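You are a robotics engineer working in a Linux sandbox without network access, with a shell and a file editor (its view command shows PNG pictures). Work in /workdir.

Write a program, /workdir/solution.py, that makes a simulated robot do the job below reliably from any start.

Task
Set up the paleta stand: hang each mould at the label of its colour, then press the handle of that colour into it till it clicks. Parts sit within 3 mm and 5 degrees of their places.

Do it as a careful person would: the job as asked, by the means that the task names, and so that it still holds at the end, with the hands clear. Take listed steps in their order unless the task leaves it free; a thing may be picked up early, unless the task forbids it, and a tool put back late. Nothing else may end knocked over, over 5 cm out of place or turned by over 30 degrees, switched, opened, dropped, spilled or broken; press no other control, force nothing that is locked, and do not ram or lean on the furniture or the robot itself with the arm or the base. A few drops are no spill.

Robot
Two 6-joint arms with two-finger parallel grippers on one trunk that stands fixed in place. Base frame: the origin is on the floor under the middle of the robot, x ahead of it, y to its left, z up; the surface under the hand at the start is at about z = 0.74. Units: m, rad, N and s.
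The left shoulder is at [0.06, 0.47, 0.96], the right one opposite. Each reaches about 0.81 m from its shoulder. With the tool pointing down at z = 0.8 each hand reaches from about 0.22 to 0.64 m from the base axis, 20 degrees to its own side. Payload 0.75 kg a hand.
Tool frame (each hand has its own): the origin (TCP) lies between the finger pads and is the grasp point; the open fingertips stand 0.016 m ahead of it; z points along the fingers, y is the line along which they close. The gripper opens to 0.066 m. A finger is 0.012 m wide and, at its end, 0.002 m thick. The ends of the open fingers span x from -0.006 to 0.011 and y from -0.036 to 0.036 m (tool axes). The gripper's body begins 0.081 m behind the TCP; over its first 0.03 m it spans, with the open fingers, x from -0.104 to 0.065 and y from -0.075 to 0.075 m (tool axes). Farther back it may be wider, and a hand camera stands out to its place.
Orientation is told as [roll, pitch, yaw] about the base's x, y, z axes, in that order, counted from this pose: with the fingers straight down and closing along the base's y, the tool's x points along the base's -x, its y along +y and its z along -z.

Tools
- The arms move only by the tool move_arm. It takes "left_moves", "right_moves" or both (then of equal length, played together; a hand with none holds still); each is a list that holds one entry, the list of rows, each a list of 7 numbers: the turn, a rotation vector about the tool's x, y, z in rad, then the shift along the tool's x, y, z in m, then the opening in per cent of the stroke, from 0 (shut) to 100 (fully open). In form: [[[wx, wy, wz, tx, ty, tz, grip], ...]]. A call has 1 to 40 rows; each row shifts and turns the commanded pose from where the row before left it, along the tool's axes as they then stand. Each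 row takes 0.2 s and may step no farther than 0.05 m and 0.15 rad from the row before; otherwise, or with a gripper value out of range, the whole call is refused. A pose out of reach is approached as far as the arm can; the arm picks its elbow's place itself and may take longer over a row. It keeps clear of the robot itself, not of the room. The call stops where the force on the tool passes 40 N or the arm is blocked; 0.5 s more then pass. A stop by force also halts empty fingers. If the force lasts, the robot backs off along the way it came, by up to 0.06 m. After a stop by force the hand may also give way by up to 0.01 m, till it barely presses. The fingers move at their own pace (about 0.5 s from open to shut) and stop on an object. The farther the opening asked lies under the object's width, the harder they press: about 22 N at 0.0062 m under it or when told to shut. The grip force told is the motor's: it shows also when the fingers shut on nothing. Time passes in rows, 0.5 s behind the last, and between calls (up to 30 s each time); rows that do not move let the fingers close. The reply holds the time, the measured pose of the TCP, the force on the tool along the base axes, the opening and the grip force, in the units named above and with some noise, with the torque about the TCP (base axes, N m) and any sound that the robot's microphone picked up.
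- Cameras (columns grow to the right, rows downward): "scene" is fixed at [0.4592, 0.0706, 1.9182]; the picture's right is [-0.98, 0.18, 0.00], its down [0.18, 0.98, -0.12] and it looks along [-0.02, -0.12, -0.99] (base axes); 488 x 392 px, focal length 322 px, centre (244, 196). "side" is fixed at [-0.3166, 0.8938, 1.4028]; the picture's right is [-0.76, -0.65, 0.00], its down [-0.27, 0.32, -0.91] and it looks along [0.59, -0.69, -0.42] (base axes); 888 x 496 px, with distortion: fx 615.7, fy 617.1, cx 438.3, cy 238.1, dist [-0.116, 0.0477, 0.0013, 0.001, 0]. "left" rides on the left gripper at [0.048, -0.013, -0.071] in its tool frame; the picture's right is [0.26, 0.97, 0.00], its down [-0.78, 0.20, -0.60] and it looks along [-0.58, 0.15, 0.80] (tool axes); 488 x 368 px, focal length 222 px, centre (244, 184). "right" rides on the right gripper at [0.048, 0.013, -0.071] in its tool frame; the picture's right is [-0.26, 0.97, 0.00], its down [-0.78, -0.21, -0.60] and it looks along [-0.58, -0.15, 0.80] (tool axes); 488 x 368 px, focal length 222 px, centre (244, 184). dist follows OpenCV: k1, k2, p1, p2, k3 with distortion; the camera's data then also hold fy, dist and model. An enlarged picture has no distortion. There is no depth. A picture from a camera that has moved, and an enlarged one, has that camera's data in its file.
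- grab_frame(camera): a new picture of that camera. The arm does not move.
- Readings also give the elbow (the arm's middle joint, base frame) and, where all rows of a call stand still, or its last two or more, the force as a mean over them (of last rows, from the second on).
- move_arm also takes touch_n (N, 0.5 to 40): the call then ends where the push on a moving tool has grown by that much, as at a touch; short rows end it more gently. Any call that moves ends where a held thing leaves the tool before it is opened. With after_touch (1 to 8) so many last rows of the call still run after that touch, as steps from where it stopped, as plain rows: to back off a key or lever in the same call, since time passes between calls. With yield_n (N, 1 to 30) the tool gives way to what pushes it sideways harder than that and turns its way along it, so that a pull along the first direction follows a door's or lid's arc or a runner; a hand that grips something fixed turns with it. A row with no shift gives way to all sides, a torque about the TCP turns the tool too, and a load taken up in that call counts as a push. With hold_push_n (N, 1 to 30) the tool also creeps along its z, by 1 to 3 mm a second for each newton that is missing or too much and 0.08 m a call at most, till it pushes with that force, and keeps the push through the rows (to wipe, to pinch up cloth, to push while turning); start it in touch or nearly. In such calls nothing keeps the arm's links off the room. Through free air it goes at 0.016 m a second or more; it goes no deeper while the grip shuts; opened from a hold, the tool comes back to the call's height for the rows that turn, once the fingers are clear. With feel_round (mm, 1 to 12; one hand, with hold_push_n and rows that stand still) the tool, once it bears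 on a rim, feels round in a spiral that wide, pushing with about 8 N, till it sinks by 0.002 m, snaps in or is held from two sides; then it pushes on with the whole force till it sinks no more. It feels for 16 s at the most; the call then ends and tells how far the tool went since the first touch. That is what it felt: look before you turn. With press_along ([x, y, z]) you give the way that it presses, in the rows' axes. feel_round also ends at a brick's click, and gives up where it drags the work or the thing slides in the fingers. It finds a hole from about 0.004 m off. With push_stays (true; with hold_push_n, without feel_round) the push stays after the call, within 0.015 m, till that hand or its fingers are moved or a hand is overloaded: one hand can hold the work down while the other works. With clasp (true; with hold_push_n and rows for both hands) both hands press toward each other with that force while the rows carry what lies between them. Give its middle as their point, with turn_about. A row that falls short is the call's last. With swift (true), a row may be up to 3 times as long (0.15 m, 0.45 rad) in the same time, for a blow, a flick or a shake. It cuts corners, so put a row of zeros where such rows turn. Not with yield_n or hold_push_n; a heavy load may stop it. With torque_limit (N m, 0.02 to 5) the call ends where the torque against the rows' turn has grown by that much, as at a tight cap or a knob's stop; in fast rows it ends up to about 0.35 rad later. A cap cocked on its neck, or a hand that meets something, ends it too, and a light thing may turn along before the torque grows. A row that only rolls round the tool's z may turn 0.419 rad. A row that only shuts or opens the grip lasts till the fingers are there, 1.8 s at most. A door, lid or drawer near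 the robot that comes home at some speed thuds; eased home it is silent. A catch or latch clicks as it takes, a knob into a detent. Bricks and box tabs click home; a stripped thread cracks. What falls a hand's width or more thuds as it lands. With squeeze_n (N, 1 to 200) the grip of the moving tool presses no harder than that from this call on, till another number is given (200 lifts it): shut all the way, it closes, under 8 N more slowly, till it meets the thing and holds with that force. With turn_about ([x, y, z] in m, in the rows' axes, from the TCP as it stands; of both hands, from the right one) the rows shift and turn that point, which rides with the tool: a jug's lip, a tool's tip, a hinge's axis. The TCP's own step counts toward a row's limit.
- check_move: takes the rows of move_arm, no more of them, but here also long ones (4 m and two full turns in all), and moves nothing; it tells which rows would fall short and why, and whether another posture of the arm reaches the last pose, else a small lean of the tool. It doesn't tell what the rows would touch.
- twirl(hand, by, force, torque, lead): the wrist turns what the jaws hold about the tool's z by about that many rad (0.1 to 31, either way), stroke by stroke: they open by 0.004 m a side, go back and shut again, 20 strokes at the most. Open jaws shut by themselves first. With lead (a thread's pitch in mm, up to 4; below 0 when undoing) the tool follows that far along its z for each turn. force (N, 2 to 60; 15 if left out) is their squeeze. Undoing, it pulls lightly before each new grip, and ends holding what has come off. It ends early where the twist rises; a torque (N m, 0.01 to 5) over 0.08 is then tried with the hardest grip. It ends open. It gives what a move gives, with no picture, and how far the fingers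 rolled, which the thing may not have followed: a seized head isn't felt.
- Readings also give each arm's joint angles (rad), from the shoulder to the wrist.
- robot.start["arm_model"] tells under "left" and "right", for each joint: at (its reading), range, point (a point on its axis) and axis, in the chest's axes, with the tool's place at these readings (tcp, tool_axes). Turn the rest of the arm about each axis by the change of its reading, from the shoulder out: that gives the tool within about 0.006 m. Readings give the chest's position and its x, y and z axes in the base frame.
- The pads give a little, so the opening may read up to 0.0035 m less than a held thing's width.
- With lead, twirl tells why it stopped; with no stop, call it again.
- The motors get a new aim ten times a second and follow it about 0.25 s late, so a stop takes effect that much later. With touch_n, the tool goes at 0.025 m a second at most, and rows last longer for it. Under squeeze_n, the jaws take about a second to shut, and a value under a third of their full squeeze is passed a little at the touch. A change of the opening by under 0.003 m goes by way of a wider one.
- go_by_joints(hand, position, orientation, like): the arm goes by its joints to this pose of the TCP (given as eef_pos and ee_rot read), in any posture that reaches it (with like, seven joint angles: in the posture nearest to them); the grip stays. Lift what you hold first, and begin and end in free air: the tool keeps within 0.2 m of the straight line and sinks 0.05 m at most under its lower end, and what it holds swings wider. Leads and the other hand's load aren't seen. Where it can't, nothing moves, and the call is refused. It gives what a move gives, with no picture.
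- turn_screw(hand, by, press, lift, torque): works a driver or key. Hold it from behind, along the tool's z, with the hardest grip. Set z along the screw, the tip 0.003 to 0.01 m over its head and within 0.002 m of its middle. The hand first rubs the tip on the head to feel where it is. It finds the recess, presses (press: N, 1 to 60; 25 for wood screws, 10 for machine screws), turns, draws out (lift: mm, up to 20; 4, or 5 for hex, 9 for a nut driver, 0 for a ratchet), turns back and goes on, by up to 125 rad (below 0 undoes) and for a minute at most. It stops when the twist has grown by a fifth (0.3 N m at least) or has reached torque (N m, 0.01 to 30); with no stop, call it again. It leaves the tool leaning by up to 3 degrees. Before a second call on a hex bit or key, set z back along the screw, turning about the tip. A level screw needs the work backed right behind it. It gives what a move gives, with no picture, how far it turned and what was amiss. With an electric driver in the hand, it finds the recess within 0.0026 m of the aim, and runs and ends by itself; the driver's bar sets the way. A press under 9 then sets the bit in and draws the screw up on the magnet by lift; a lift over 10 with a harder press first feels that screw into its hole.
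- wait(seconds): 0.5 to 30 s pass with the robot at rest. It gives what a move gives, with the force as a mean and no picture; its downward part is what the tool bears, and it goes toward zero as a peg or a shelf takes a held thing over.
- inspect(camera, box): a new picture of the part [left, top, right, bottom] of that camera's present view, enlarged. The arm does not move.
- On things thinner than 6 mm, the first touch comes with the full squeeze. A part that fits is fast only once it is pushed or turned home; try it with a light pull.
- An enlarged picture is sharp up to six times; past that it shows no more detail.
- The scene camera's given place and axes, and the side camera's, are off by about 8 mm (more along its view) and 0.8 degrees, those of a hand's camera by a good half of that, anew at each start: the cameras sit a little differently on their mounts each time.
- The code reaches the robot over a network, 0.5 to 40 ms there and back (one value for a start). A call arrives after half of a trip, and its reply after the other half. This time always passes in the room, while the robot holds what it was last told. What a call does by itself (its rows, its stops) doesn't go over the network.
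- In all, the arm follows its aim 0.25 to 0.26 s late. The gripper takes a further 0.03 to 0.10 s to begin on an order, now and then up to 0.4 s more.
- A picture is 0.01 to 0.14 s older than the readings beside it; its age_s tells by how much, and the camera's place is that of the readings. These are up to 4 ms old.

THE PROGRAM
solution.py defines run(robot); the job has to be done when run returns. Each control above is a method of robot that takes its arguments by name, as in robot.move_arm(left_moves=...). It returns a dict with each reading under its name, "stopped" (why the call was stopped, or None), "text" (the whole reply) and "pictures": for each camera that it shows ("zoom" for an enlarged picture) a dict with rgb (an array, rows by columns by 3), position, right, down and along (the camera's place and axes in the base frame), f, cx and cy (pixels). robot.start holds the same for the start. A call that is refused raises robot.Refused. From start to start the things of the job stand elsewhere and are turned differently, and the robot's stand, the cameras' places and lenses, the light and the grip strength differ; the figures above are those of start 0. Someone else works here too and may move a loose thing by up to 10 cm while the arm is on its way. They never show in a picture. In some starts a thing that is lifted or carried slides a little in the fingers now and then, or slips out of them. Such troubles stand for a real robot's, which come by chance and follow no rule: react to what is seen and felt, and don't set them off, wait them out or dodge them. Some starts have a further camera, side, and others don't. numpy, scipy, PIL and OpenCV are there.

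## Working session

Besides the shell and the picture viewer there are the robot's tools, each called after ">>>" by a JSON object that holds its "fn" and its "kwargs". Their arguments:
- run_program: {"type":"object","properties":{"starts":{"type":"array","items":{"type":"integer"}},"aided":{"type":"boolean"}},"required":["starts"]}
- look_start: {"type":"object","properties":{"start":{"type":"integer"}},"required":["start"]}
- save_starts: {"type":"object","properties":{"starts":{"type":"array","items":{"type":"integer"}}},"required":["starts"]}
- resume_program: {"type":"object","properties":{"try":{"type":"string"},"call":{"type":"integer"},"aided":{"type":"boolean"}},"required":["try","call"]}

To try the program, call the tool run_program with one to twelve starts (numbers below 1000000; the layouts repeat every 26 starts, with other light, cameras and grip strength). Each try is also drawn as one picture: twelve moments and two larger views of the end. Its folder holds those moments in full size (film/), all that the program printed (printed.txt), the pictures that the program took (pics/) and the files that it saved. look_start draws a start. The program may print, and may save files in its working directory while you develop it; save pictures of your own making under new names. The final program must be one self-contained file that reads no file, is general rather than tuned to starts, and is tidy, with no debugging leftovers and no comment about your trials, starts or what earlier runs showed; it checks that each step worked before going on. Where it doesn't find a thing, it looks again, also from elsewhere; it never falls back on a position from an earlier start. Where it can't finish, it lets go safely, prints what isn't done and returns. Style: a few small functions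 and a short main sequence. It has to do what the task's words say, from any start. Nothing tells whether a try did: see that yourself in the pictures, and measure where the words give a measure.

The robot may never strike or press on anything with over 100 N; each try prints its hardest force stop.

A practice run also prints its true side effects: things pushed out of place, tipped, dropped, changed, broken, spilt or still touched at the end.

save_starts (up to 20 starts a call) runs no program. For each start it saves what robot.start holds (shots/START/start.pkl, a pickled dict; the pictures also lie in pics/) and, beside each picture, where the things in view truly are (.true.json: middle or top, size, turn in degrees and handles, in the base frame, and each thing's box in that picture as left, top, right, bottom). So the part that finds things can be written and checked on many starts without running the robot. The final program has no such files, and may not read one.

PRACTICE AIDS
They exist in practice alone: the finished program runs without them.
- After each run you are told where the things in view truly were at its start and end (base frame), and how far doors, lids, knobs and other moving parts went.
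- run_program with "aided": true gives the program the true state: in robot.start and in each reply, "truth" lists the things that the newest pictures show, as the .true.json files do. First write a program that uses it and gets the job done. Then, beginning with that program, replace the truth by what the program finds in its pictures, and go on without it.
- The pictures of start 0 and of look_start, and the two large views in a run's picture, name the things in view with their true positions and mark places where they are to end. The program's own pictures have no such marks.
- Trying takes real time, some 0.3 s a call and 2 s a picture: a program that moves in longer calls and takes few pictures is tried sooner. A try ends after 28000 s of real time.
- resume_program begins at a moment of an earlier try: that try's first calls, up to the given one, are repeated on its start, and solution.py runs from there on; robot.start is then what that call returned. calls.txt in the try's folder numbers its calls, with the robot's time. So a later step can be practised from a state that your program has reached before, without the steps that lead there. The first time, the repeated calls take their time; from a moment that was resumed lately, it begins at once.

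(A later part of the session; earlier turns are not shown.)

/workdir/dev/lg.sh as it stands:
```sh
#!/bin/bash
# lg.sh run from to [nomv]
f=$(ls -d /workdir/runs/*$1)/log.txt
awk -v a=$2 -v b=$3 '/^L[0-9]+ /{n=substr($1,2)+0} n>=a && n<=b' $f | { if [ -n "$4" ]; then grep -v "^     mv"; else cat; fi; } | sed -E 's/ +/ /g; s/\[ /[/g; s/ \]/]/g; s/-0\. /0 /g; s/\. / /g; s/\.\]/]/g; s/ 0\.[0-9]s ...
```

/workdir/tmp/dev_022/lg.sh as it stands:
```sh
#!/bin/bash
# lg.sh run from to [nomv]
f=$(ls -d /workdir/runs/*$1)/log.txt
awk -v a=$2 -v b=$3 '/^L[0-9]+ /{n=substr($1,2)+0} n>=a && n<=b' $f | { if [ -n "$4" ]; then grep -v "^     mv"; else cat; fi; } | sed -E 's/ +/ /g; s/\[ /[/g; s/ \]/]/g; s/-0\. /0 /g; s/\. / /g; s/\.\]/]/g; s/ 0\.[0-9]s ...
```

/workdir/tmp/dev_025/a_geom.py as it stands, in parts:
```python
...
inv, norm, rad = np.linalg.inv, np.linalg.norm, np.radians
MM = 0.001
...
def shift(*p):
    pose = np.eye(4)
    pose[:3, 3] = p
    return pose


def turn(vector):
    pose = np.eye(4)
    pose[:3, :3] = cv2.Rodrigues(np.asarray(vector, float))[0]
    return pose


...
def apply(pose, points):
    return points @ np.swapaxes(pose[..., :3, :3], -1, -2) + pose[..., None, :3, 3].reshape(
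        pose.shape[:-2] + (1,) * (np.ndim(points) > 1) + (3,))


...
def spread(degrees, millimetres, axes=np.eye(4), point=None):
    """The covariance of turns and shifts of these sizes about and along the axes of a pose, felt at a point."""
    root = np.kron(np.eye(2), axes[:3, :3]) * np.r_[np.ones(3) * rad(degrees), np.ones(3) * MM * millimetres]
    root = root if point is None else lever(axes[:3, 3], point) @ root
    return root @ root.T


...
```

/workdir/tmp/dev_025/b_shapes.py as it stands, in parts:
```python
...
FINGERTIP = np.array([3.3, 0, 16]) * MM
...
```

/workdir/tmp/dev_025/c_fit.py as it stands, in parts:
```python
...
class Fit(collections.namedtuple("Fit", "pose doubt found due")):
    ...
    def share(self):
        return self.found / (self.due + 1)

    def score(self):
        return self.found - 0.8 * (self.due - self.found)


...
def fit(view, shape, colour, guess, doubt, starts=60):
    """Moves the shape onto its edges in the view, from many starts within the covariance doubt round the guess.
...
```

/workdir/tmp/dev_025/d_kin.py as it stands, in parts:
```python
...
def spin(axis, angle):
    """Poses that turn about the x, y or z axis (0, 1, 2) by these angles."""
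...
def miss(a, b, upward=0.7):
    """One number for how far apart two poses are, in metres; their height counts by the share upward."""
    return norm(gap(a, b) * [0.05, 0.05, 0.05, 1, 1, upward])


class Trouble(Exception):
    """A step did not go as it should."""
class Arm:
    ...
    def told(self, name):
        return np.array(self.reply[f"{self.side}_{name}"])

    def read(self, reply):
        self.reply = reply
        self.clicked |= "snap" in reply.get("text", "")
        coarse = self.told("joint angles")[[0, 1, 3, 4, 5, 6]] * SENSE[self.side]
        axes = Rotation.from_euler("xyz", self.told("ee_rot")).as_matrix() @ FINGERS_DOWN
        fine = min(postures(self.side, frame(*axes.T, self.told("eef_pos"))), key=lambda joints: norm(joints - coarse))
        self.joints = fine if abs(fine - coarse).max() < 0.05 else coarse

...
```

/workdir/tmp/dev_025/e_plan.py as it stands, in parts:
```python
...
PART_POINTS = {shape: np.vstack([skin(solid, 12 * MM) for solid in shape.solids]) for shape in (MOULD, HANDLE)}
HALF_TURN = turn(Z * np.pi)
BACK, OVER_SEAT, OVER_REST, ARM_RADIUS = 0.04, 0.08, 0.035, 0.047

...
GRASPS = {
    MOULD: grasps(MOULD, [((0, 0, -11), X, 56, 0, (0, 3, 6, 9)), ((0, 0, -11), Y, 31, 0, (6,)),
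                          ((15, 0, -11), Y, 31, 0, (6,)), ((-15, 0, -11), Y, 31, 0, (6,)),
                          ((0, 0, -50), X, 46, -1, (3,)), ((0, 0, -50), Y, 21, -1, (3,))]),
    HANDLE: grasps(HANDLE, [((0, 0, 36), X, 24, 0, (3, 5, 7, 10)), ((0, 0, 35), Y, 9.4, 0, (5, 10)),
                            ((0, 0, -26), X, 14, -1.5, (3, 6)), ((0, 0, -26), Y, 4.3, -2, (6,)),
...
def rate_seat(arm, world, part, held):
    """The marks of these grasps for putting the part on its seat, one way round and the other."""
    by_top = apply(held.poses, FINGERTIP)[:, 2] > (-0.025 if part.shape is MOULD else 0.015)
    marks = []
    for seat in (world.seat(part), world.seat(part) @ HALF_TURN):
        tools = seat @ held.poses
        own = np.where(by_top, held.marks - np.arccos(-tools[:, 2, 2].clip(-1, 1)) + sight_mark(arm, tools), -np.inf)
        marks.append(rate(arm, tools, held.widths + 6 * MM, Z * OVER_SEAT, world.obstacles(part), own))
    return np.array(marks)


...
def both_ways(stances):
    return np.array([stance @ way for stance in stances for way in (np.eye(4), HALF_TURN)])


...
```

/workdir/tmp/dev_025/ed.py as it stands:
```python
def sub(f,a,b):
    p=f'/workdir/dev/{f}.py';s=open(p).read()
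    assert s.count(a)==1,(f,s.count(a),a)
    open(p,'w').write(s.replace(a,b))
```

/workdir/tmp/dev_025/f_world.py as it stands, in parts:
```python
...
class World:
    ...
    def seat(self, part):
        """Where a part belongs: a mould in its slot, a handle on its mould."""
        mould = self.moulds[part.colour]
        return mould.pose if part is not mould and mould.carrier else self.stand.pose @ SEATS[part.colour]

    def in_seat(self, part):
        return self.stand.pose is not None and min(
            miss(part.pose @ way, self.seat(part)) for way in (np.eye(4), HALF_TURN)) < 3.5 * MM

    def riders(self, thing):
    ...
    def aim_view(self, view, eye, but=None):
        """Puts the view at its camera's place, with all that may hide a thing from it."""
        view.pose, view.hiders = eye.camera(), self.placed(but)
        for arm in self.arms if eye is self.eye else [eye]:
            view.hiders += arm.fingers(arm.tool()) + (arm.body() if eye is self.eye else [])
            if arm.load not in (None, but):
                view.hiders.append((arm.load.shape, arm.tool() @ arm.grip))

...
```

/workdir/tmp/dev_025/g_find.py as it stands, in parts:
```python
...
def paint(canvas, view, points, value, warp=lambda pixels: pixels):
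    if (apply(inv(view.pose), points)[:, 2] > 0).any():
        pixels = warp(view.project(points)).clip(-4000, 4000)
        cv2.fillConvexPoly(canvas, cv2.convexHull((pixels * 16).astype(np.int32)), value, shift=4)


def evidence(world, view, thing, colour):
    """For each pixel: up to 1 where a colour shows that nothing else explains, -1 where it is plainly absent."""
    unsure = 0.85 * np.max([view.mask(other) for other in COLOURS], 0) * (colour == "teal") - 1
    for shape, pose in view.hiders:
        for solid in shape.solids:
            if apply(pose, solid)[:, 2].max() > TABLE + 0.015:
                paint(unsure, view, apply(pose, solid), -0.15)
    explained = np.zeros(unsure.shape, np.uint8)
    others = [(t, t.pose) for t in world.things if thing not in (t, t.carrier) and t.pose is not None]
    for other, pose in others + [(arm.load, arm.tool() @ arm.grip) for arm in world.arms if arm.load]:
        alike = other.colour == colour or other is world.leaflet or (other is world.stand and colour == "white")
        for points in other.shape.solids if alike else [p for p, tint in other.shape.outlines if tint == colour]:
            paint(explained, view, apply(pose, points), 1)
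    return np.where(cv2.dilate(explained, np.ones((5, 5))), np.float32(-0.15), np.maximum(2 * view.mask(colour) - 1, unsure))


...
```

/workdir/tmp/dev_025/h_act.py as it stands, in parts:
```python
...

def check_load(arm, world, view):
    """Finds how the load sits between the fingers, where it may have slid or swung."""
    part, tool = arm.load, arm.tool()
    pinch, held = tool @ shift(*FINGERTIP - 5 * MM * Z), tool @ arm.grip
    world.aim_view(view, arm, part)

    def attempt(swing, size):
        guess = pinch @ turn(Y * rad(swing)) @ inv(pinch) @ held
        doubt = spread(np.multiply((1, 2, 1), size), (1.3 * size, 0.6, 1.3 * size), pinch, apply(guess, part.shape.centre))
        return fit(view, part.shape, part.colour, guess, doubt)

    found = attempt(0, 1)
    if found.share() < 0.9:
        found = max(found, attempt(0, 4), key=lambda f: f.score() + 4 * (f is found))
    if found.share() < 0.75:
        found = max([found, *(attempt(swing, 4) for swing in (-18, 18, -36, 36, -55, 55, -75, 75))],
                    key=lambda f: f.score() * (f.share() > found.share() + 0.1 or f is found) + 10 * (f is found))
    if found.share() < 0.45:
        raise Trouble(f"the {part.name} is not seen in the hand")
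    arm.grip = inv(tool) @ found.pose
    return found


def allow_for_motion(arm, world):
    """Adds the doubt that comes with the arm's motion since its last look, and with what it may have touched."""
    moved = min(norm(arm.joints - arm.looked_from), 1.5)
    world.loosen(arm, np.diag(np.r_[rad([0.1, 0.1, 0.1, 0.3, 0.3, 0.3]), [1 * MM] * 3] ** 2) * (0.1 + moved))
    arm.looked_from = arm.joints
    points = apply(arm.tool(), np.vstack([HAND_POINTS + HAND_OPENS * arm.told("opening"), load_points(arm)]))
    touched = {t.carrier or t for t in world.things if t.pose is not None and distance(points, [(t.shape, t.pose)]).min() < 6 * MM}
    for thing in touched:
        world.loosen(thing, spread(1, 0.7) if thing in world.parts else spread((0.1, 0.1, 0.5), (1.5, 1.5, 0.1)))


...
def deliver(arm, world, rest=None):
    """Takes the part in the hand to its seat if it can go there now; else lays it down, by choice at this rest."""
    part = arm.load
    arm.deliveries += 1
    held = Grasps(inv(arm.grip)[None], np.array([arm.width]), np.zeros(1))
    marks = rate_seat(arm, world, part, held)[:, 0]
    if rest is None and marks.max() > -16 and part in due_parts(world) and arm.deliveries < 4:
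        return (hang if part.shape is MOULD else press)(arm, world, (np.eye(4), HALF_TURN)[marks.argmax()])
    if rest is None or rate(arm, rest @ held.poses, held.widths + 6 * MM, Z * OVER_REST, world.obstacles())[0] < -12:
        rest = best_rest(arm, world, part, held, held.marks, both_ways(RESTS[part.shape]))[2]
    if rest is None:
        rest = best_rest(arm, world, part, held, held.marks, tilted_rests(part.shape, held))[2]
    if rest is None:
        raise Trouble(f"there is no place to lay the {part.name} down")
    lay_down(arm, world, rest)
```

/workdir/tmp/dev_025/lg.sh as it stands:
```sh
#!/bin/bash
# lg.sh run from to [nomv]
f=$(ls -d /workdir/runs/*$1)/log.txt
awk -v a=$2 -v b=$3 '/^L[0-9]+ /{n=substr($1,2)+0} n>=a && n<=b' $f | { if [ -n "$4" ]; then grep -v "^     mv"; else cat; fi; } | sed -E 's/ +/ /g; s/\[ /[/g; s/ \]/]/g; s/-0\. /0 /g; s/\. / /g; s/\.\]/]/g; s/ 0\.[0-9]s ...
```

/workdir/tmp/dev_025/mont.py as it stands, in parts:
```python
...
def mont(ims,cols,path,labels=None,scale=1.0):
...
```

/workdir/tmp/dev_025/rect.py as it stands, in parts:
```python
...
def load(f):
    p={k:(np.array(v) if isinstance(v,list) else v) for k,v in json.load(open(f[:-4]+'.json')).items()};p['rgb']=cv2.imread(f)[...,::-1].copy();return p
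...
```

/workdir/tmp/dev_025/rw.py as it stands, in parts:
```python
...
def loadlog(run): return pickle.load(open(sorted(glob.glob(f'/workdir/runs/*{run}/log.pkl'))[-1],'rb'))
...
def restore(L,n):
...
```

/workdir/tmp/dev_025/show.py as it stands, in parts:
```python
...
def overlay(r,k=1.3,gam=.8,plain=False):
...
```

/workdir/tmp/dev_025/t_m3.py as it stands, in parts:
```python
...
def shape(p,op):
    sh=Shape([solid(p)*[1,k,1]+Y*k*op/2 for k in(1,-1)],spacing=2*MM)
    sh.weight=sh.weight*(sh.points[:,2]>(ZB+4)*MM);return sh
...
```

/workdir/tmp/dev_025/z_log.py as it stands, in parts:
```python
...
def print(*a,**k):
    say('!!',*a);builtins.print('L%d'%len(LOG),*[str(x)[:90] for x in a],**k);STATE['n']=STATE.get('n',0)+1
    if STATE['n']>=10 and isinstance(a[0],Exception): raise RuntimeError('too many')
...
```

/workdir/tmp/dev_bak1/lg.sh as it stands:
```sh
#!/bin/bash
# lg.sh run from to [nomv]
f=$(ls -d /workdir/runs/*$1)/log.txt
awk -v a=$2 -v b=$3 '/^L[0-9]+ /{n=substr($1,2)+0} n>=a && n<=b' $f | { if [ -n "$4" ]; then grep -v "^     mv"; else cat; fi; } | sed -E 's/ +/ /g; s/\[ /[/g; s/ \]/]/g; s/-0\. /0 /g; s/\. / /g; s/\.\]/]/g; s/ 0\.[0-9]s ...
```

```bash
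cd /workdir/dev; W=190 ./lg.sh 025_start17 16 40
```

```text
L16 l t86 d [0 0.4 0 0.5 0.2 -0.6] st:178/190 bo:32/47 gm:107/108 E[-6 8 -1] tilt 0/0
## pick pm l-8 w56 p52^ [402.2 446.6 766.9]
 mv l 335 err [-0.1 -0.1 -0.4 1.3 -0.9 0.6] q [-0.14, -0.1, 2.76, -0.39, -0.17, 0.3] F [8.6 -1.6 -4.4] o62.9
L17 l t94 d [0.6 0 -1.2 1.8 -1.6 0] bo:69/70 wm:84/90 pm:135/140 E[-7 7 2] tilt 90/90
 mv l 30 err [-0.1 -0.2 -0.1 0 0.6 1] q F [3 -1.6 6.1] o62.9
L18 l t96 d [-0.2 -0.1 0.6 -0.2 2.1 1.6] bo:47/56 wm:106/110 pm:132/139 E[-7 7 2] tilt 90/90
 mv l 9 err [-0.1 0.2 0 -1.5 1 -1.1] q F [-5.9 1.1 5.8] o62.9
 mv l 9 err [-0.1 -0.1 -0.1 0 0.3 -0.4] q F [-6.3 0.4 6.1] o62.9
 mv l 9 err [0.1 -0.1 0.1 -0.1 0.4 -0.3] q F [-5.9 2.3 6] o62.9
L19 l t98 d [0 0.2 -0.1 -1.3 -0.2 -1.1] bo:33/42 wm:64/67 pm:133/137 E[-7 8 2] tilt 90/90
 mv l 8 err [0.2 0.2 -0.3 0.6 -0.7 0.5] q F [-5.4 1.1 6] o62.9
 mv l 8 err [0.4 0 -0.4 0.3 -0.4 -0.4] q F [-4.8 0.6 6.3] o62.9
L20 l t99 d [0 0 0 -0.3 -0.2 -0] bo:27/34 wm:42/44 pm:131/136 E[-7 8 2] tilt 90/90
 mv l 35 err [0 -0.2 0.5 0.3 1 0] q F [6 -0.8 -8.7] o54.8
L21 l t102 d [0 0 0 0 0 0] bo:32/32 wm:39/53 load:129/133 d[0.2 0 -0.4 -0.6 -0.1 -0.8] E[-7 8 2] tilt 90/90 rel[-1 0 2]
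## hang
 mv l 439 err [-0.1 0.2 0.2 0.5 2.1 0.3] q [-1.18, 0.35, 1.54, 0.99, 1.03, 1.57] F [-4.2 10.7 -0.7] o54.8
L22 l t109 d [-0.2 0.2 0.5 1.2 0.7 -1.2] st:109/110 load:88/149 d[-1.4 1.1 -1.2 -4.5 -0.3 -0] E[-55 8 -32] tilt 2/70 rel[-48 1 -32]
 mv l 104 err [0.1 -0.3 -0.2 0.1 1.1 0.7] q F [-5.9 10.3 1.4] o54.8
L23 l t110 d [-0.2 -0.1 0.2 -0.8 -0.5 2.6] ph:57/65 wh:72/75 st:130/138 E[-55 10 -29] tilt 1/70 rel[-49 2 -29]
!! the pink mould is not seen in the hand
## recover
 mv l 35 err [0.1 -0.2 0.2 0.7 1.1 -0.2] q F [-1 0.4 -5.9] o54.8
L24 SURVEY le:127/127 st:349/387 ho:246/254 bo:339/340 gm:72/126 ym:91/93 wm:85/92 gh:112/130 ph:130/134 yh:120/128 wh:116/120
## hang
 mv l 76 err [-0.2 -0.2 -0.2 0.5 0.2 0.6] q F [4.4 -10.8 -1.1] o54.8
L25 l t114 d [0.2 -0.4 0 1.5 0.5 0.6] st:110/113 load:80/126 d[-0.8 -1.1 -1 -2.9 -0.1 1.4] E[-55 9 -32] tilt 1/70 rel[-49 1 -31]
 mv l 105 err [0.1 -0.2 0.1 -0.3 -0.5 1.5] q F [0.8 -3 3.2] o54.8
L26 l t116 d [-0.2 0 -0.2 -1.8 -0.6 1.2] ph:53/65 wh:69/69 st:129/138 load:72/132 d[0 -8.1 0 0.8 0 -2.7] E[-64 9 -28] tilt 8/70 rel[-58 1 -28]
 mv l 4 err [-0.5 0.1 -0.1 0.6 -1.6 0.8] q F [1 -1.8 2.4] o54.8
 mv l 4 err [0.1 0 -0.1 -0.3 -0.3 0.2] q F [1.9 -2.2 2.6] o54.8
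L27 l t117 d [0.3 0.3 -0.1 0.9 -0.2 -3] ph:61/72 wh:66/67 st:126/132 load:74/129 d[-0.2 -19.4 0.1 -4.2 0 0.9] E[-74 12 -41] tilt 20/78 rel[-69 4 -40]
 mv l 2 err [0.2 0.1 -0.3 -0.2 -0.3 0.4] q F [1.9 -1.8 3.5] o54.8
 mv l 1 err [0 0.1 -0.2 0.3 -0.1 0] q F [2.5 -2.4 3.8] o54.8
 mv l 1 err [0 -0.1 0 -0.1 -0.2 0.2] q F [1.7 -2.2 2.9] o54.8
 mv l 1 err [0 -0.1 -0.1 -0.4 -0.1 0.1] q F [1.6 -2.8 3.2] o54.8
L28 l t121 d [-0.5 0.5 0 -0.5 -0.6 -1] gm:23/26 ph:62/62 st:141/141 load:61/130 d[0 -0.5 0 -0.1 0 -0.2] E[-55 11 -63] tilt 1/98 rel[-50 3 -63]
 mv l 11 err [0.2 -0.2 0.3 -0.3 0.8 -0.2] q F [-3.9 10.3 3.6] o54.8
 mv l 10 err [0.2 0 -0.1 -0.8 -0.3 0.2] q F [-4.4 9 3.4] o54.8
 mv l 11 err [0 0.2 0.1 0.5 -0.4 -0] q F [-5.3 9.4 3.8] o54.8
 mv l 12 err [-0.1 -0.3 -0.1 0.3 0.4 -0.8] q F [-3.6 9.8 4] o54.8
L29 l t124 d [-0.2 0.1 -0.1 0 -0.3 -0.5] ph:46/58 wh:20/21 st:98/99 load:57/111 d[0.1 29.7 -0.7 -1.9 0 1.1] E[-32 9 -60] tilt 30/99 rel[-27 1 -60]
 mv l 1 err [0.1 -0.4 0.2 0.1 0.8 -0.2] q F [-1.2 1 -6.9] o54.8
 mv l 2 err [-0.1 -0.1 -0.2 0.1 0.2 0.4] q F [-0.8 1 -6.2] o54.8
 mv l 1 err [0.1 0 0.1 -0.7 0.1 -0.4] q F [-1 1.5 -5.5] o54.8
 mv l 3 err [0.3 -0.1 -0.2 0.7 0.2 1.1] q F [-0.9 1.3 -6.1] o54.8
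 mv l 1 err [-0.1 0 0.2 -0.4 -0.2 -0.2] q F [-1.6 1.3 -5.6] o54.8
 mv l 2 err [-0.1 -0.2 0 0 -0.2 0.3] q F [-0.4 1.5 -5.3] o54.8
L30 l t129 d [0.5 -0.1 0.2 0.7 2.1 -1.9] st:116/117 load:62/112 d[0 0.1 0 0.3 0 0] E[-59 10 -40] tilt 1/69 rel[-52 3 -39]
 mv l 4 err [-0.1 0.3 0.1 -0.1 -0.6 -0.2] q F [-0.6 0.5 -6.3] o54.8
L31 l t130 d [0.1 0 0 0 0.2 -0] st:120/121 load:67/115 d[1 -6.6 0.6 3.4 0 -1.7] E[-63 11 -35] tilt 7/69 rel[-57 4 -34]
 mv l 2 err [-0.7 0 -0.1 0.7 -1.9 2.1] q F [1.6 -2.1 3] o54.8
 mv l 5 err [0 0.4 -0.2 0.7 -0.9 -0.2] q F [1.1 -1.9 2.9] o54.8
L32 l t132 d [-0.1 0 0 -0.2 -0.6 1] ph:15/25 st:122/127 load:59/106 d[-0.2 -25.7 0.2 -2.8 0 2.5] E[-77 13 -40] tilt 26/75 rel[-71 5 -40]
!! the left hand does not get into place
## recover
 mv l 49 err [0 0 0 -1.1 -0.2 -0.7] q F [0 3.3 -6.3] o54.8
L33 SURVEY le:127/127 st:349/390 ho:247/254 bo:340/340 gm:68/126 ym:92/93 wm:86/92 gh:113/130 ph:129/134 yh:119/128 wh:117/120
## lay_down
 mv l 374 err [0.1 -0.2 0.4 1 -0.4 1.7] q [-0.17, 0.66, 1.04, 0.02, 1.45, -0.95] F [3.4 -0.5 4.3] o54.8
L34 l t143 d [0.6 -0.1 -0.2 -0.2 4.1 0.2] bo:67/67 load:67/139 d[0.8 74.6 -0.5 3.7 0 3.3] E[14 30 2] tilt 10/15 rel[19 22 2]
 mv l 118 err [-0.5 8.2 10.3 -5 29.9 8.7] q [-0.5, 0.9, 1.54, 1.4, 1.28, -2.27] F [-1.7 -0.7 -0.1] o20.5 stopped in row 14 (left hand): the held thing left the tool; the commanded pose is no
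!! the left arm was stopped: stopped in row 14 (left hand): the held thing left the tool; the commanded pose is now the measured one
## recover
 mv l 536 err [0.7 -0.1 0.2 0.3 0.4 1] q [0.59, -0.62, 1.85, 0.01, 2.0, -0.01] F [4.5 2.5 5.2] o20.5
L35 SURVEY le:127/127 st:518/564 ho:244/254 bo:340/340 gm:67/126 [pm 53/126 m-8] ym:92/93 wm:88/92 gh:112/130 ph:130/133 yh:120/128 wh:116/120 [pm 37/113 m-26]
## pick ym l-1 w56 p45^ [397.3 230.2 765.2]
 mv l 418 err [0 0.1 0.2 0.2 1.4 -0.3] q [-1.19, -0.02, 2.38, 1.11, 0.83, -1.99] F [0.4 -1.9 4.5] o65.6 heard: thud, thud, thud, thud
L36 l t157 d [-0.1 -0.3 0.5 3.1 1.7 1.5] st:164/190 bo:121/128 gm:48/62 wm:119/134 ym:80/87 E[-7 7 -0] tilt 89/90
 mv l 111 err [0 0 0 0 0 0.9] q [-1.06, 0.36, 2.37, 1.62, 0.68, -2.51] F [0.3 -2.6 3.6] o65.6
L37 l t159 d [-0.2 0 -0.5 -2.5 -4.5 0.2] st:55/59 bo:49/71 gm:21/21 wm:58/65 ym:119/121 E[-7 7 -0] tilt 90/90
 mv l 10 err [0.2 0.2 0 -1 1.7 -1.1] q F [-4.6 5.1 5] o65.6
 mv l 9 err [0 0 -0.1 -0.2 -0.6 0.3] q F [-4.9 5.3 4.6] o65.6
 mv l 9 err [0.1 0.1 -0.3 -0.7 0.5 -0.3] q F [-4.9 4.8 5.2] o65.6
L38 l t161 d [0 0.3 0 -1.5 0.6 -2] st:31/31 bo:38/57 wm:12/22 ym:133/137 E[-6 7 1] tilt 89/90
 mv l 7 err [0.1 -0.3 -0.1 1 -0.7 0.7] q F [-1.4 1.6 -7] o65.6
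L39 l t162 d [0 0.1 0.1 -0.1 0.4 -0.6] st:27/31 bo:33/47 wm:20/25 ym:129/136 E[-6 7 2] tilt 89/90
 mv l 7 err [0 0.1 0 -0.5 0.5 -0.3] q F [-5.6 5.1 4.6] o65.6
 mv l 8 err [-0.1 0 0.2 -0.2 -0.2 -0.7] q F [-5 5.1 5] o65.6
L40 l t164 d [0 0 0 0.2 -0.2 0.2] st:21/24 bo:22/35 ym:145/155 E[-6 7 2] tilt 90/90
 mv l 35 err [0 -0.1 0.2 0.2 1 0.4] q F [3.6 -4.8 -7.1] o54.8
```

```bash
cd /workdir/dev; python3 show.py 025_start17 19 20 21 22 23 24; cat show.py; cat lg.sh
```

```text
from lib import use
use('a_geom','b_shapes','c_fit','d_kin','dbg')
def shape_of(n): return {'stand':STAND,'holder':HOLDER,'board':BOARD,'leaflet':LEAFLET}.get(n) or (MOULD if 'mould' in n else HANDLE)
def loadlog(run):
    return pickle.load(open(sorted(glob.glob(f'/workdir/runs/*{run}/log.pkl'))[-1],'rb'))
def picture(r): return {**r['pic'],'rgb':cv2.imdecode(r['pic']['rgb'],1)}
def overlay(r,k=1.3,gam=.8,plain=False):
    v=View(picture(r),r['cam']);items=[(shape_of(n),p) for n,p in r['poses'].items() if p is not None];k=k*488/v.size[0]
    if r['load']: items.append((shape_of(r['load']),r['tool']@r['grip']))
    fing=[(s,r['tool']@shift(0,k_*r['opening']/2,0)) for s,k_ in zip(FINGERS,(1,-1))] if r['side'] else []
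    im=(np.clip(v.rgb,0,1)**gam*255).astype('u1');im=cv2.resize(im,None,fx=k,fy=k,interpolation=cv2.INTER_CUBIC)
    for it in [] if plain else items:
        v.hiders=fing+[o for o in items if o is not it]
        idx,side,outer,w=visible_edges(v,*it)
        if not len(idx):continue
        u=(v.project(apply(it[1],it[0].points[idx]))+.5)*k-.5
        for p,o in zip(u,outer): cv2.circle(im,(int(p[0]*16),int(p[1]*16)),12,(255,0,0) if o else (0,80,255),-1,cv2.LINE_AA,4)
    return im[:int(368*k*v.size[0]/488+.5)] if __name__=="__main__" else im
if __name__=='__main__':
    L=loadlog(sys.argv[1]);ids=sys.argv[2:]
    k=2 if len(ids)<=2 else 1.3 if len(ids)<=6 else 1
    mont([overlay(L[int(i.strip('p'))],k,plain='p' in i) for i in ids],2 if len(ids) in(2,4) else min(len(ids),3 if len(ids)<=9 else 4),'/workdir/tmp/a.png',ids)
#!/bin/bash
# lg.sh run from to [nomv]
f=$(ls -d /workdir/runs/*$1)/log.txt
awk -v a=$2 -v b=$3 '/^L[0-9]+ /{n=substr($1,2)+0} n>=a && n<=b' $f | { if [ -n "$4" ]; then grep -v "^     mv"; else cat; fi; } | sed -E 's/ +/ /g; s/\[ /[/g; s/ \]/]/g; s/-0\. /0 /g; s/\. / /g; s/\.\]/]/g; s/ 0\.[0-9]s$//; s/head pan, tilt: [^]]*]//; s/stops so far: [0-9]*, the hardest at [0-9]* N//; s/the force on the tool passed its limit/F/' | cut -c1-${W:-190}
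```

View /workdir/tmp/a.png

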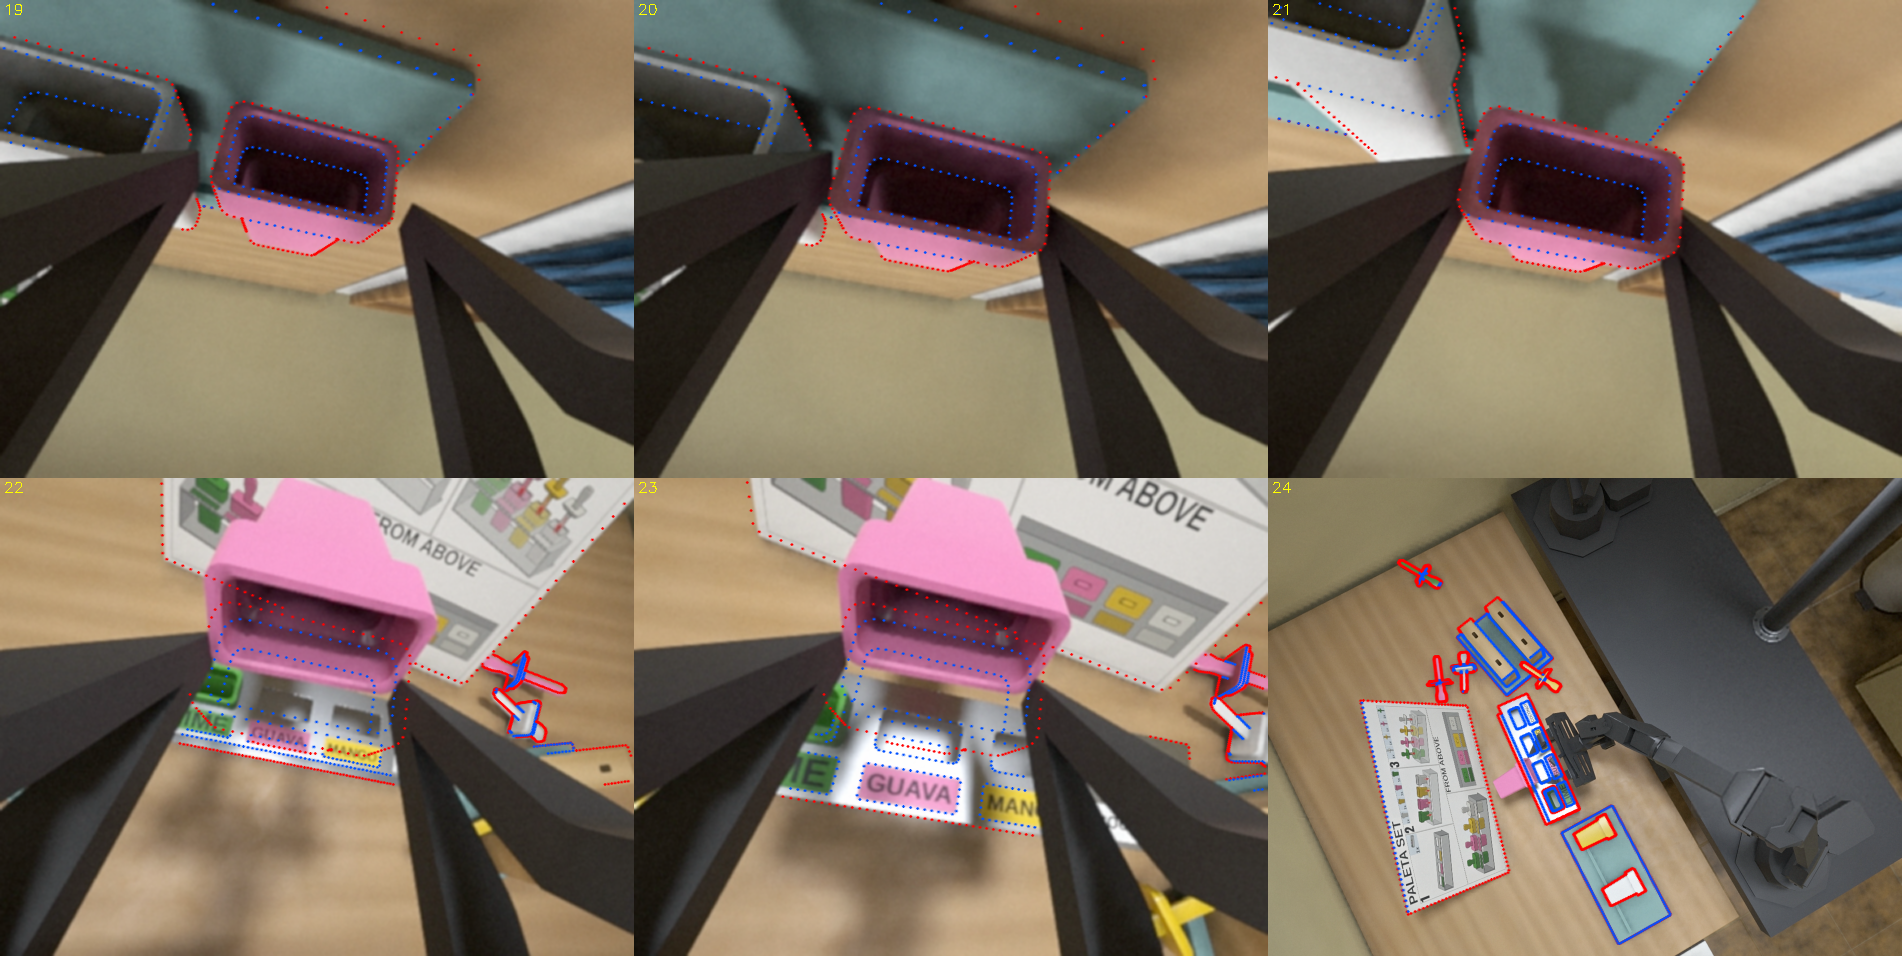

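```bash
cd /workdir/dev; cat ed.py lib.py par.sh; nproc; grep -h "the fingers missed\|left the tool" /workdir/runs/02[235]*/log.txt | cut -c1-200; grep -ho " o[-0-9.]* " /workdir/runs/02[235]*/log.txt | tr -d 'o ' | awk '$1<12' | sort -n | uniq -c
```

```text
def sub(f,a,b):
    p=f'/workdir/dev/{f}.py';s=open(p).read()
    assert s.count(a)==1,(f,s.count(a),a)
    open(p,'w').write(s.replace(a,b))
import sys
def use(*names):
    g=sys._getframe(1).f_globals
    for f in names: exec(compile(open(f'/workdir/dev/{f}.py').read(),f'{f}.py','exec'),g)
#!/bin/bash
# par.sh script args... : splits args over two processes
export OMP_NUM_THREADS=1 OPENBLAS_NUM_THREADS=1
s=$1; shift; a=("$@"); h=$(( (${#a[@]}+1)/2 ))
python3 $s "${a[@]:0:$h}" > /workdir/tmp/o1 2>&1 & python3 $s "${a[@]:$h}" > /workdir/tmp/o2 2>&1; wait; cat /workdir/tmp/o1 /workdir/tmp/o2
2
     mv l 136 err [ -0.5  -2.4 -48.9  83.3  82.6 -38. ] q [-0.86, 0.59, 1.32, -0.08, 1.19, 1.27] F [  8.6 -10.1  -0.5] o0.0 stopped in row 10 (left hand): the held thing left the tool; the commanded p
!! the left arm was stopped: stopped in row 10 (left hand): the held thing left the tool; the commanded pose is now the measured one
     mv l  37 err [ 0.3  0.1 -0.1 -0.9  1.   2.2] q  F [-3.3  0.4  0.2] o0.0 stopped in row 3 (left hand): the held thing left the tool; the commanded pose is now the measured one
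!! the left arm was stopped: stopped in row 3 (left hand): the held thing left the tool; the commanded pose is now the measured one
     mv l 118 err [-0.5  8.2 10.3 -5.  29.9  8.7] q [-0.5, 0.9, 1.54, 1.4, 1.28, -2.27] F [-1.7 -0.7 -0.1] o20.5 stopped in row 14 (left hand): the held thing left the tool; the commanded pose is now 
!! the left arm was stopped: stopped in row 14 (left hand): the held thing left the tool; the commanded pose is now the measured one
     mv l   3 err [ -15.8  -29.8 -113.   154.4 -623.2 -341.5] q  F [ 1.9 -3.8  0.4] o0.0 stopped in row 1 (left hand): the held thing left the tool; the commanded pose is now the measured one
      3 0.0
      7 6.7
     11 6.8
      6 6.9
      1 7.0
      1 7.1
```

```bash
cd /workdir/dev; cat > /tmp/e1.py <<'EOF'
from ed import sub
sub('g_find','''for arm in world.arms if arm.load]:''','''for arm in world.arms if arm.load not in (None, thing)]:''')
old=open('/workdir/dev/h_act.py').read()
a=old.index('def check_load'); b=old.index('def allow_for_motion')
new='''def likely_poses(arm, world, view, count=4000):
    """Poses in which the load may have come to sit between the fingers: a few that match its colour best."""
    part, usual, tip = arm.load, GRASPS[arm.load.shape], shift(*FINGERTIP)
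    odds = np.exp(-abs(usual.widths - arm.told("opening")) / (3 * MM))
    slides = spin(1, world.chance.normal(0, 0.3, count))
    slides[:, :3, 3] = world.chance.normal(0, [8 * MM, 0, 8 * MM], (count, 3))
    poses = arm.tool() @ tip @ slides @ inv(usual.poses[world.chance.choice(len(odds), count, p=odds / odds.sum())] @ tip)
    image = cv2.resize(evidence(world, view, part, part.colour), None, fx=0.25, fy=0.25, interpolation=cv2.INTER_AREA)

    def match(pose):
        canvas = np.zeros(image.shape, np.float32)
        for solid in part.shape.solids:
            paint(canvas, view, apply(pose, solid), 1, lambda pixels: pixels / 4)
        return (canvas * image).sum()

    kept = []
    for pose in sorted(poses, key=match, reverse=True)[:200]:
        if len(kept) < 12 and all(miss(pose, other @ way, 1) > 9 * MM for other in kept for way in WAYS_ROUND):
            kept.append(pose)
    return kept


def check_load(arm, world, view):
    """Finds how the load sits between the fingers, where it may have slid or swung."""
    part, tool = arm.load, arm.tool()
    pinch, held = tool @ shift(*FINGERTIP - 5 * MM * Z), tool @ arm.grip
    world.aim_view(view, arm, part)

    def attempt(guess, size):
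        doubt = spread(np.multiply((1, 2, 1), size), (1.3 * size, 0.6, 1.3 * size), pinch, apply(guess, part.shape.centre))
        return fit(view, part.shape, part.colour, guess, doubt)

    found = attempt(held, 1)
    if found.share() < 0.9:
        found = max(found, attempt(held, 4), key=lambda f: f.score() + 4 * (f is found))
    if found.share() < 0.78:
        others = [attempt(attempt(pose, 4).pose, 1.5) for pose in likely_poses(arm, world, view)]
        found = max([found, *(f for f in others if f.share() > found.share() + 0.1)], key=lambda f: f.score() + 10 * (f is found))
    if found.share() < 0.45:
        raise Trouble(f"the {part.name} is not seen in the hand")
    arm.grip = inv(tool) @ found.pose
    return found


'''
open('/workdir/dev/h_act.py','w').write(old[:a]+new+old[b:])
sub('e_plan','HALF_TURN = turn(Z * np.pi)\n','WAYS_ROUND = (np.eye(4), turn(Z * np.pi))\n')
sub('e_plan','''    for seat in (world.seat(part), world.seat(part) @ HALF_TURN):
        tools = seat @ held.poses''','''    for way in WAYS_ROUND:
        tools = world.seat(part) @ way @ held.poses''')
sub('e_plan','for way in (np.eye(4), HALF_TURN)])','for way in WAYS_ROUND])')
sub('f_world','''min(
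            miss(part.pose @ way, self.seat(part)) for way in (np.eye(4), HALF_TURN)) < 3.5 * MM''','''min(miss(part.pose @ way, self.seat(part)) for way in WAYS_ROUND) < 3.5 * MM''')
sub('h_act','(np.eye(4), HALF_TURN)[marks.argmax()]','WAYS_ROUND[marks.argmax()]')
EOF
python3 /tmp/e1.py 2>&1 || (cd /workdir/dev; PYTHONPATH=. python3 /tmp/e1.py); grep -n HALF_TURN *.py | head
cat > t_load.py <<'EOF'
exec(open('/workdir/dev/rw.py').read())
import time
# blind in-hand search on logged pictures
for run in sys.argv[1:]:
    L=loadlog(run);out=[]
    ids=[n for n,r in enumerate(L) if r['load']]
    for n in ids[::5]:
        w,arm,v=restore(L,n);p=arm.load;tool=arm.tool();held=tool@arm.grip
        w.aim_view(v,arm,p);pinch=tool@shift(*FINGERTIP-5*MM*Z)
        def attempt(guess,size):
            return fit(v,p.shape,p.colour,guess,spread(np.multiply((1,2,1),size),(1.3*size,.6,1.3*size),pinch,apply(guess,p.shape.centre)))
        f0=attempt(held,1);t0=time.time()
        fs=[attempt(attempt(P,4).pose,1.5) for P in likely_poses(arm,w,v)]
        k=int(np.argmax([f.score() for f in fs]));f=fs[k]
        e=min(miss(f.pose@way,f0.pose,1) for way in WAYS_ROUND)*1000
        out.append(e<3)
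        if e>=3: print(run,n,p.name,'known %d/%d'%(f0.found,f0.due),'blind %d/%d k%d'%(f.found,f.due,k),'e%.0f'%e,'%.1fs'%(time.time()-t0))
    print(run,sum(out),len(out))
EOF
./par.sh t_load.py 025_start13 025_start14 025_start15 025_start17 025_start18 025_start19 025_start21 025_start22
```

```text
Traceback (most recent call last):
  File "/tmp/e1.py", line 1, in <module>
    from ed import sub
ModuleNotFoundError: No module named 'ed'
pl2.py:7:        for P in ([w.seat(p),w.seat(p)@HALF_TURN] if seat else [p.pose]):
t1.py:80:            miss(part.pose @ way, self.seat(part)) for way in (np.eye(4), HALF_TURN)) < 3.5 * MM
025_start13 103 yellow handle known 18/20 blind 19/21 k9 e3 1.7s
025_start13 118 white handle known 26/27 blind 21/33 k5 e101 1.4s
025_start13 8 10
025_start14 86 green handle known 40/40 blind 47/47 k1 e8 1.7s
025_start14 96 yellow handle known 36/48 blind 32/46 k11 e19 1.8s
025_start14 10 12
025_start15 71 green handle known 28/28 blind 32/32 k9 e7 1.3s
025_start15 91 pink handle known 28/28 blind 32/34 k2 e154 1.6s
025_start15 113 white handle known 34/37 blind 33/38 k9 e4 1.7s
025_start15 123 white handle known 12/14 blind 10/18 k9 e136 1.5s
025_start15 8 12
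025_start17 22 pink mould known 88/149 blind 122/128 k3 e61 1.4s
025_start17 28 pink mould known 61/130 blind 112/158 k0 e53 1.4s
025_start17 34 pink mould known 62/147 blind 129/130 k1 e25 1.4s
025_start17 60 white mould known 152/157 blind 130/172 k0 e27 1.4s
025_start17 2 6
025_start18 14 yellow mould known 49/50 blind 44/52 k3 e94 1.3s
025_start18 74 white mould known 47/49 blind 84/136 k6 e75 1.0s
025_start18 109 white handle known 115/121 blind 23/40 k9 e110 1.5s
025_start18 119 white handle known 17/18 blind 20/31 k11 e159 1.7s
025_start18 7 11
025_start19 75 yellow handle known 29/29 blind 32/32 k1 e155 1.2s
025_start19 85 white handle known 108/119 blind 3/7 k3 e119 1.2s
025_start19 95 white handle known 19/20 blind 24/34 k4 e142 1.4s
025_start19 122 green handle known 42/42 blind 19/27 k11 e28 1.7s
025_start19 7 11
025_start21 112 yellow handle known 28/28 blind 33/35 k7 e8 1.5s
025_start21 9 10
025_start22 76 white mould known 132/134 blind 83/150 k4 e24 1.2s
025_start22 86 white mould known 61/61 blind 43/52 k0 e98 1.2s
025_start22 96 green handle known 80/82 blind 24/48 k1 e114 1.9s
025_start22 106 pink handle known 77/77 blind 37/54 k3 e124 1.5s
025_start22 7 11
```

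```bash
cd /workdir/dev; cat > t_load2.py <<'EOF'
exec(open('/workdir/dev/rw.py').read())
from show import overlay
ims=[];labs=[]
for a in sys.argv[1:]:
    run,n=a.split(':');n=int(n);L=loadlog('025_start'+run)
    w,arm,v=restore(L,n);p=arm.load;w.aim_view(v,arm,p)
    e=evidence(w,v,p,p.colour)
    ims.append(overlay(L[n],1));ims.append(np.repeat(((e+1)*127).astype('u1')[...,None],3,2));labs+=[a,'']
mont(ims,4,'/workdir/tmp/a.png',labs)
EOF
python3 t_load2.py 22:96 22:106 19:85 18:109 15:91 18:14 17:28 22:76
```

```text
(no output)
```

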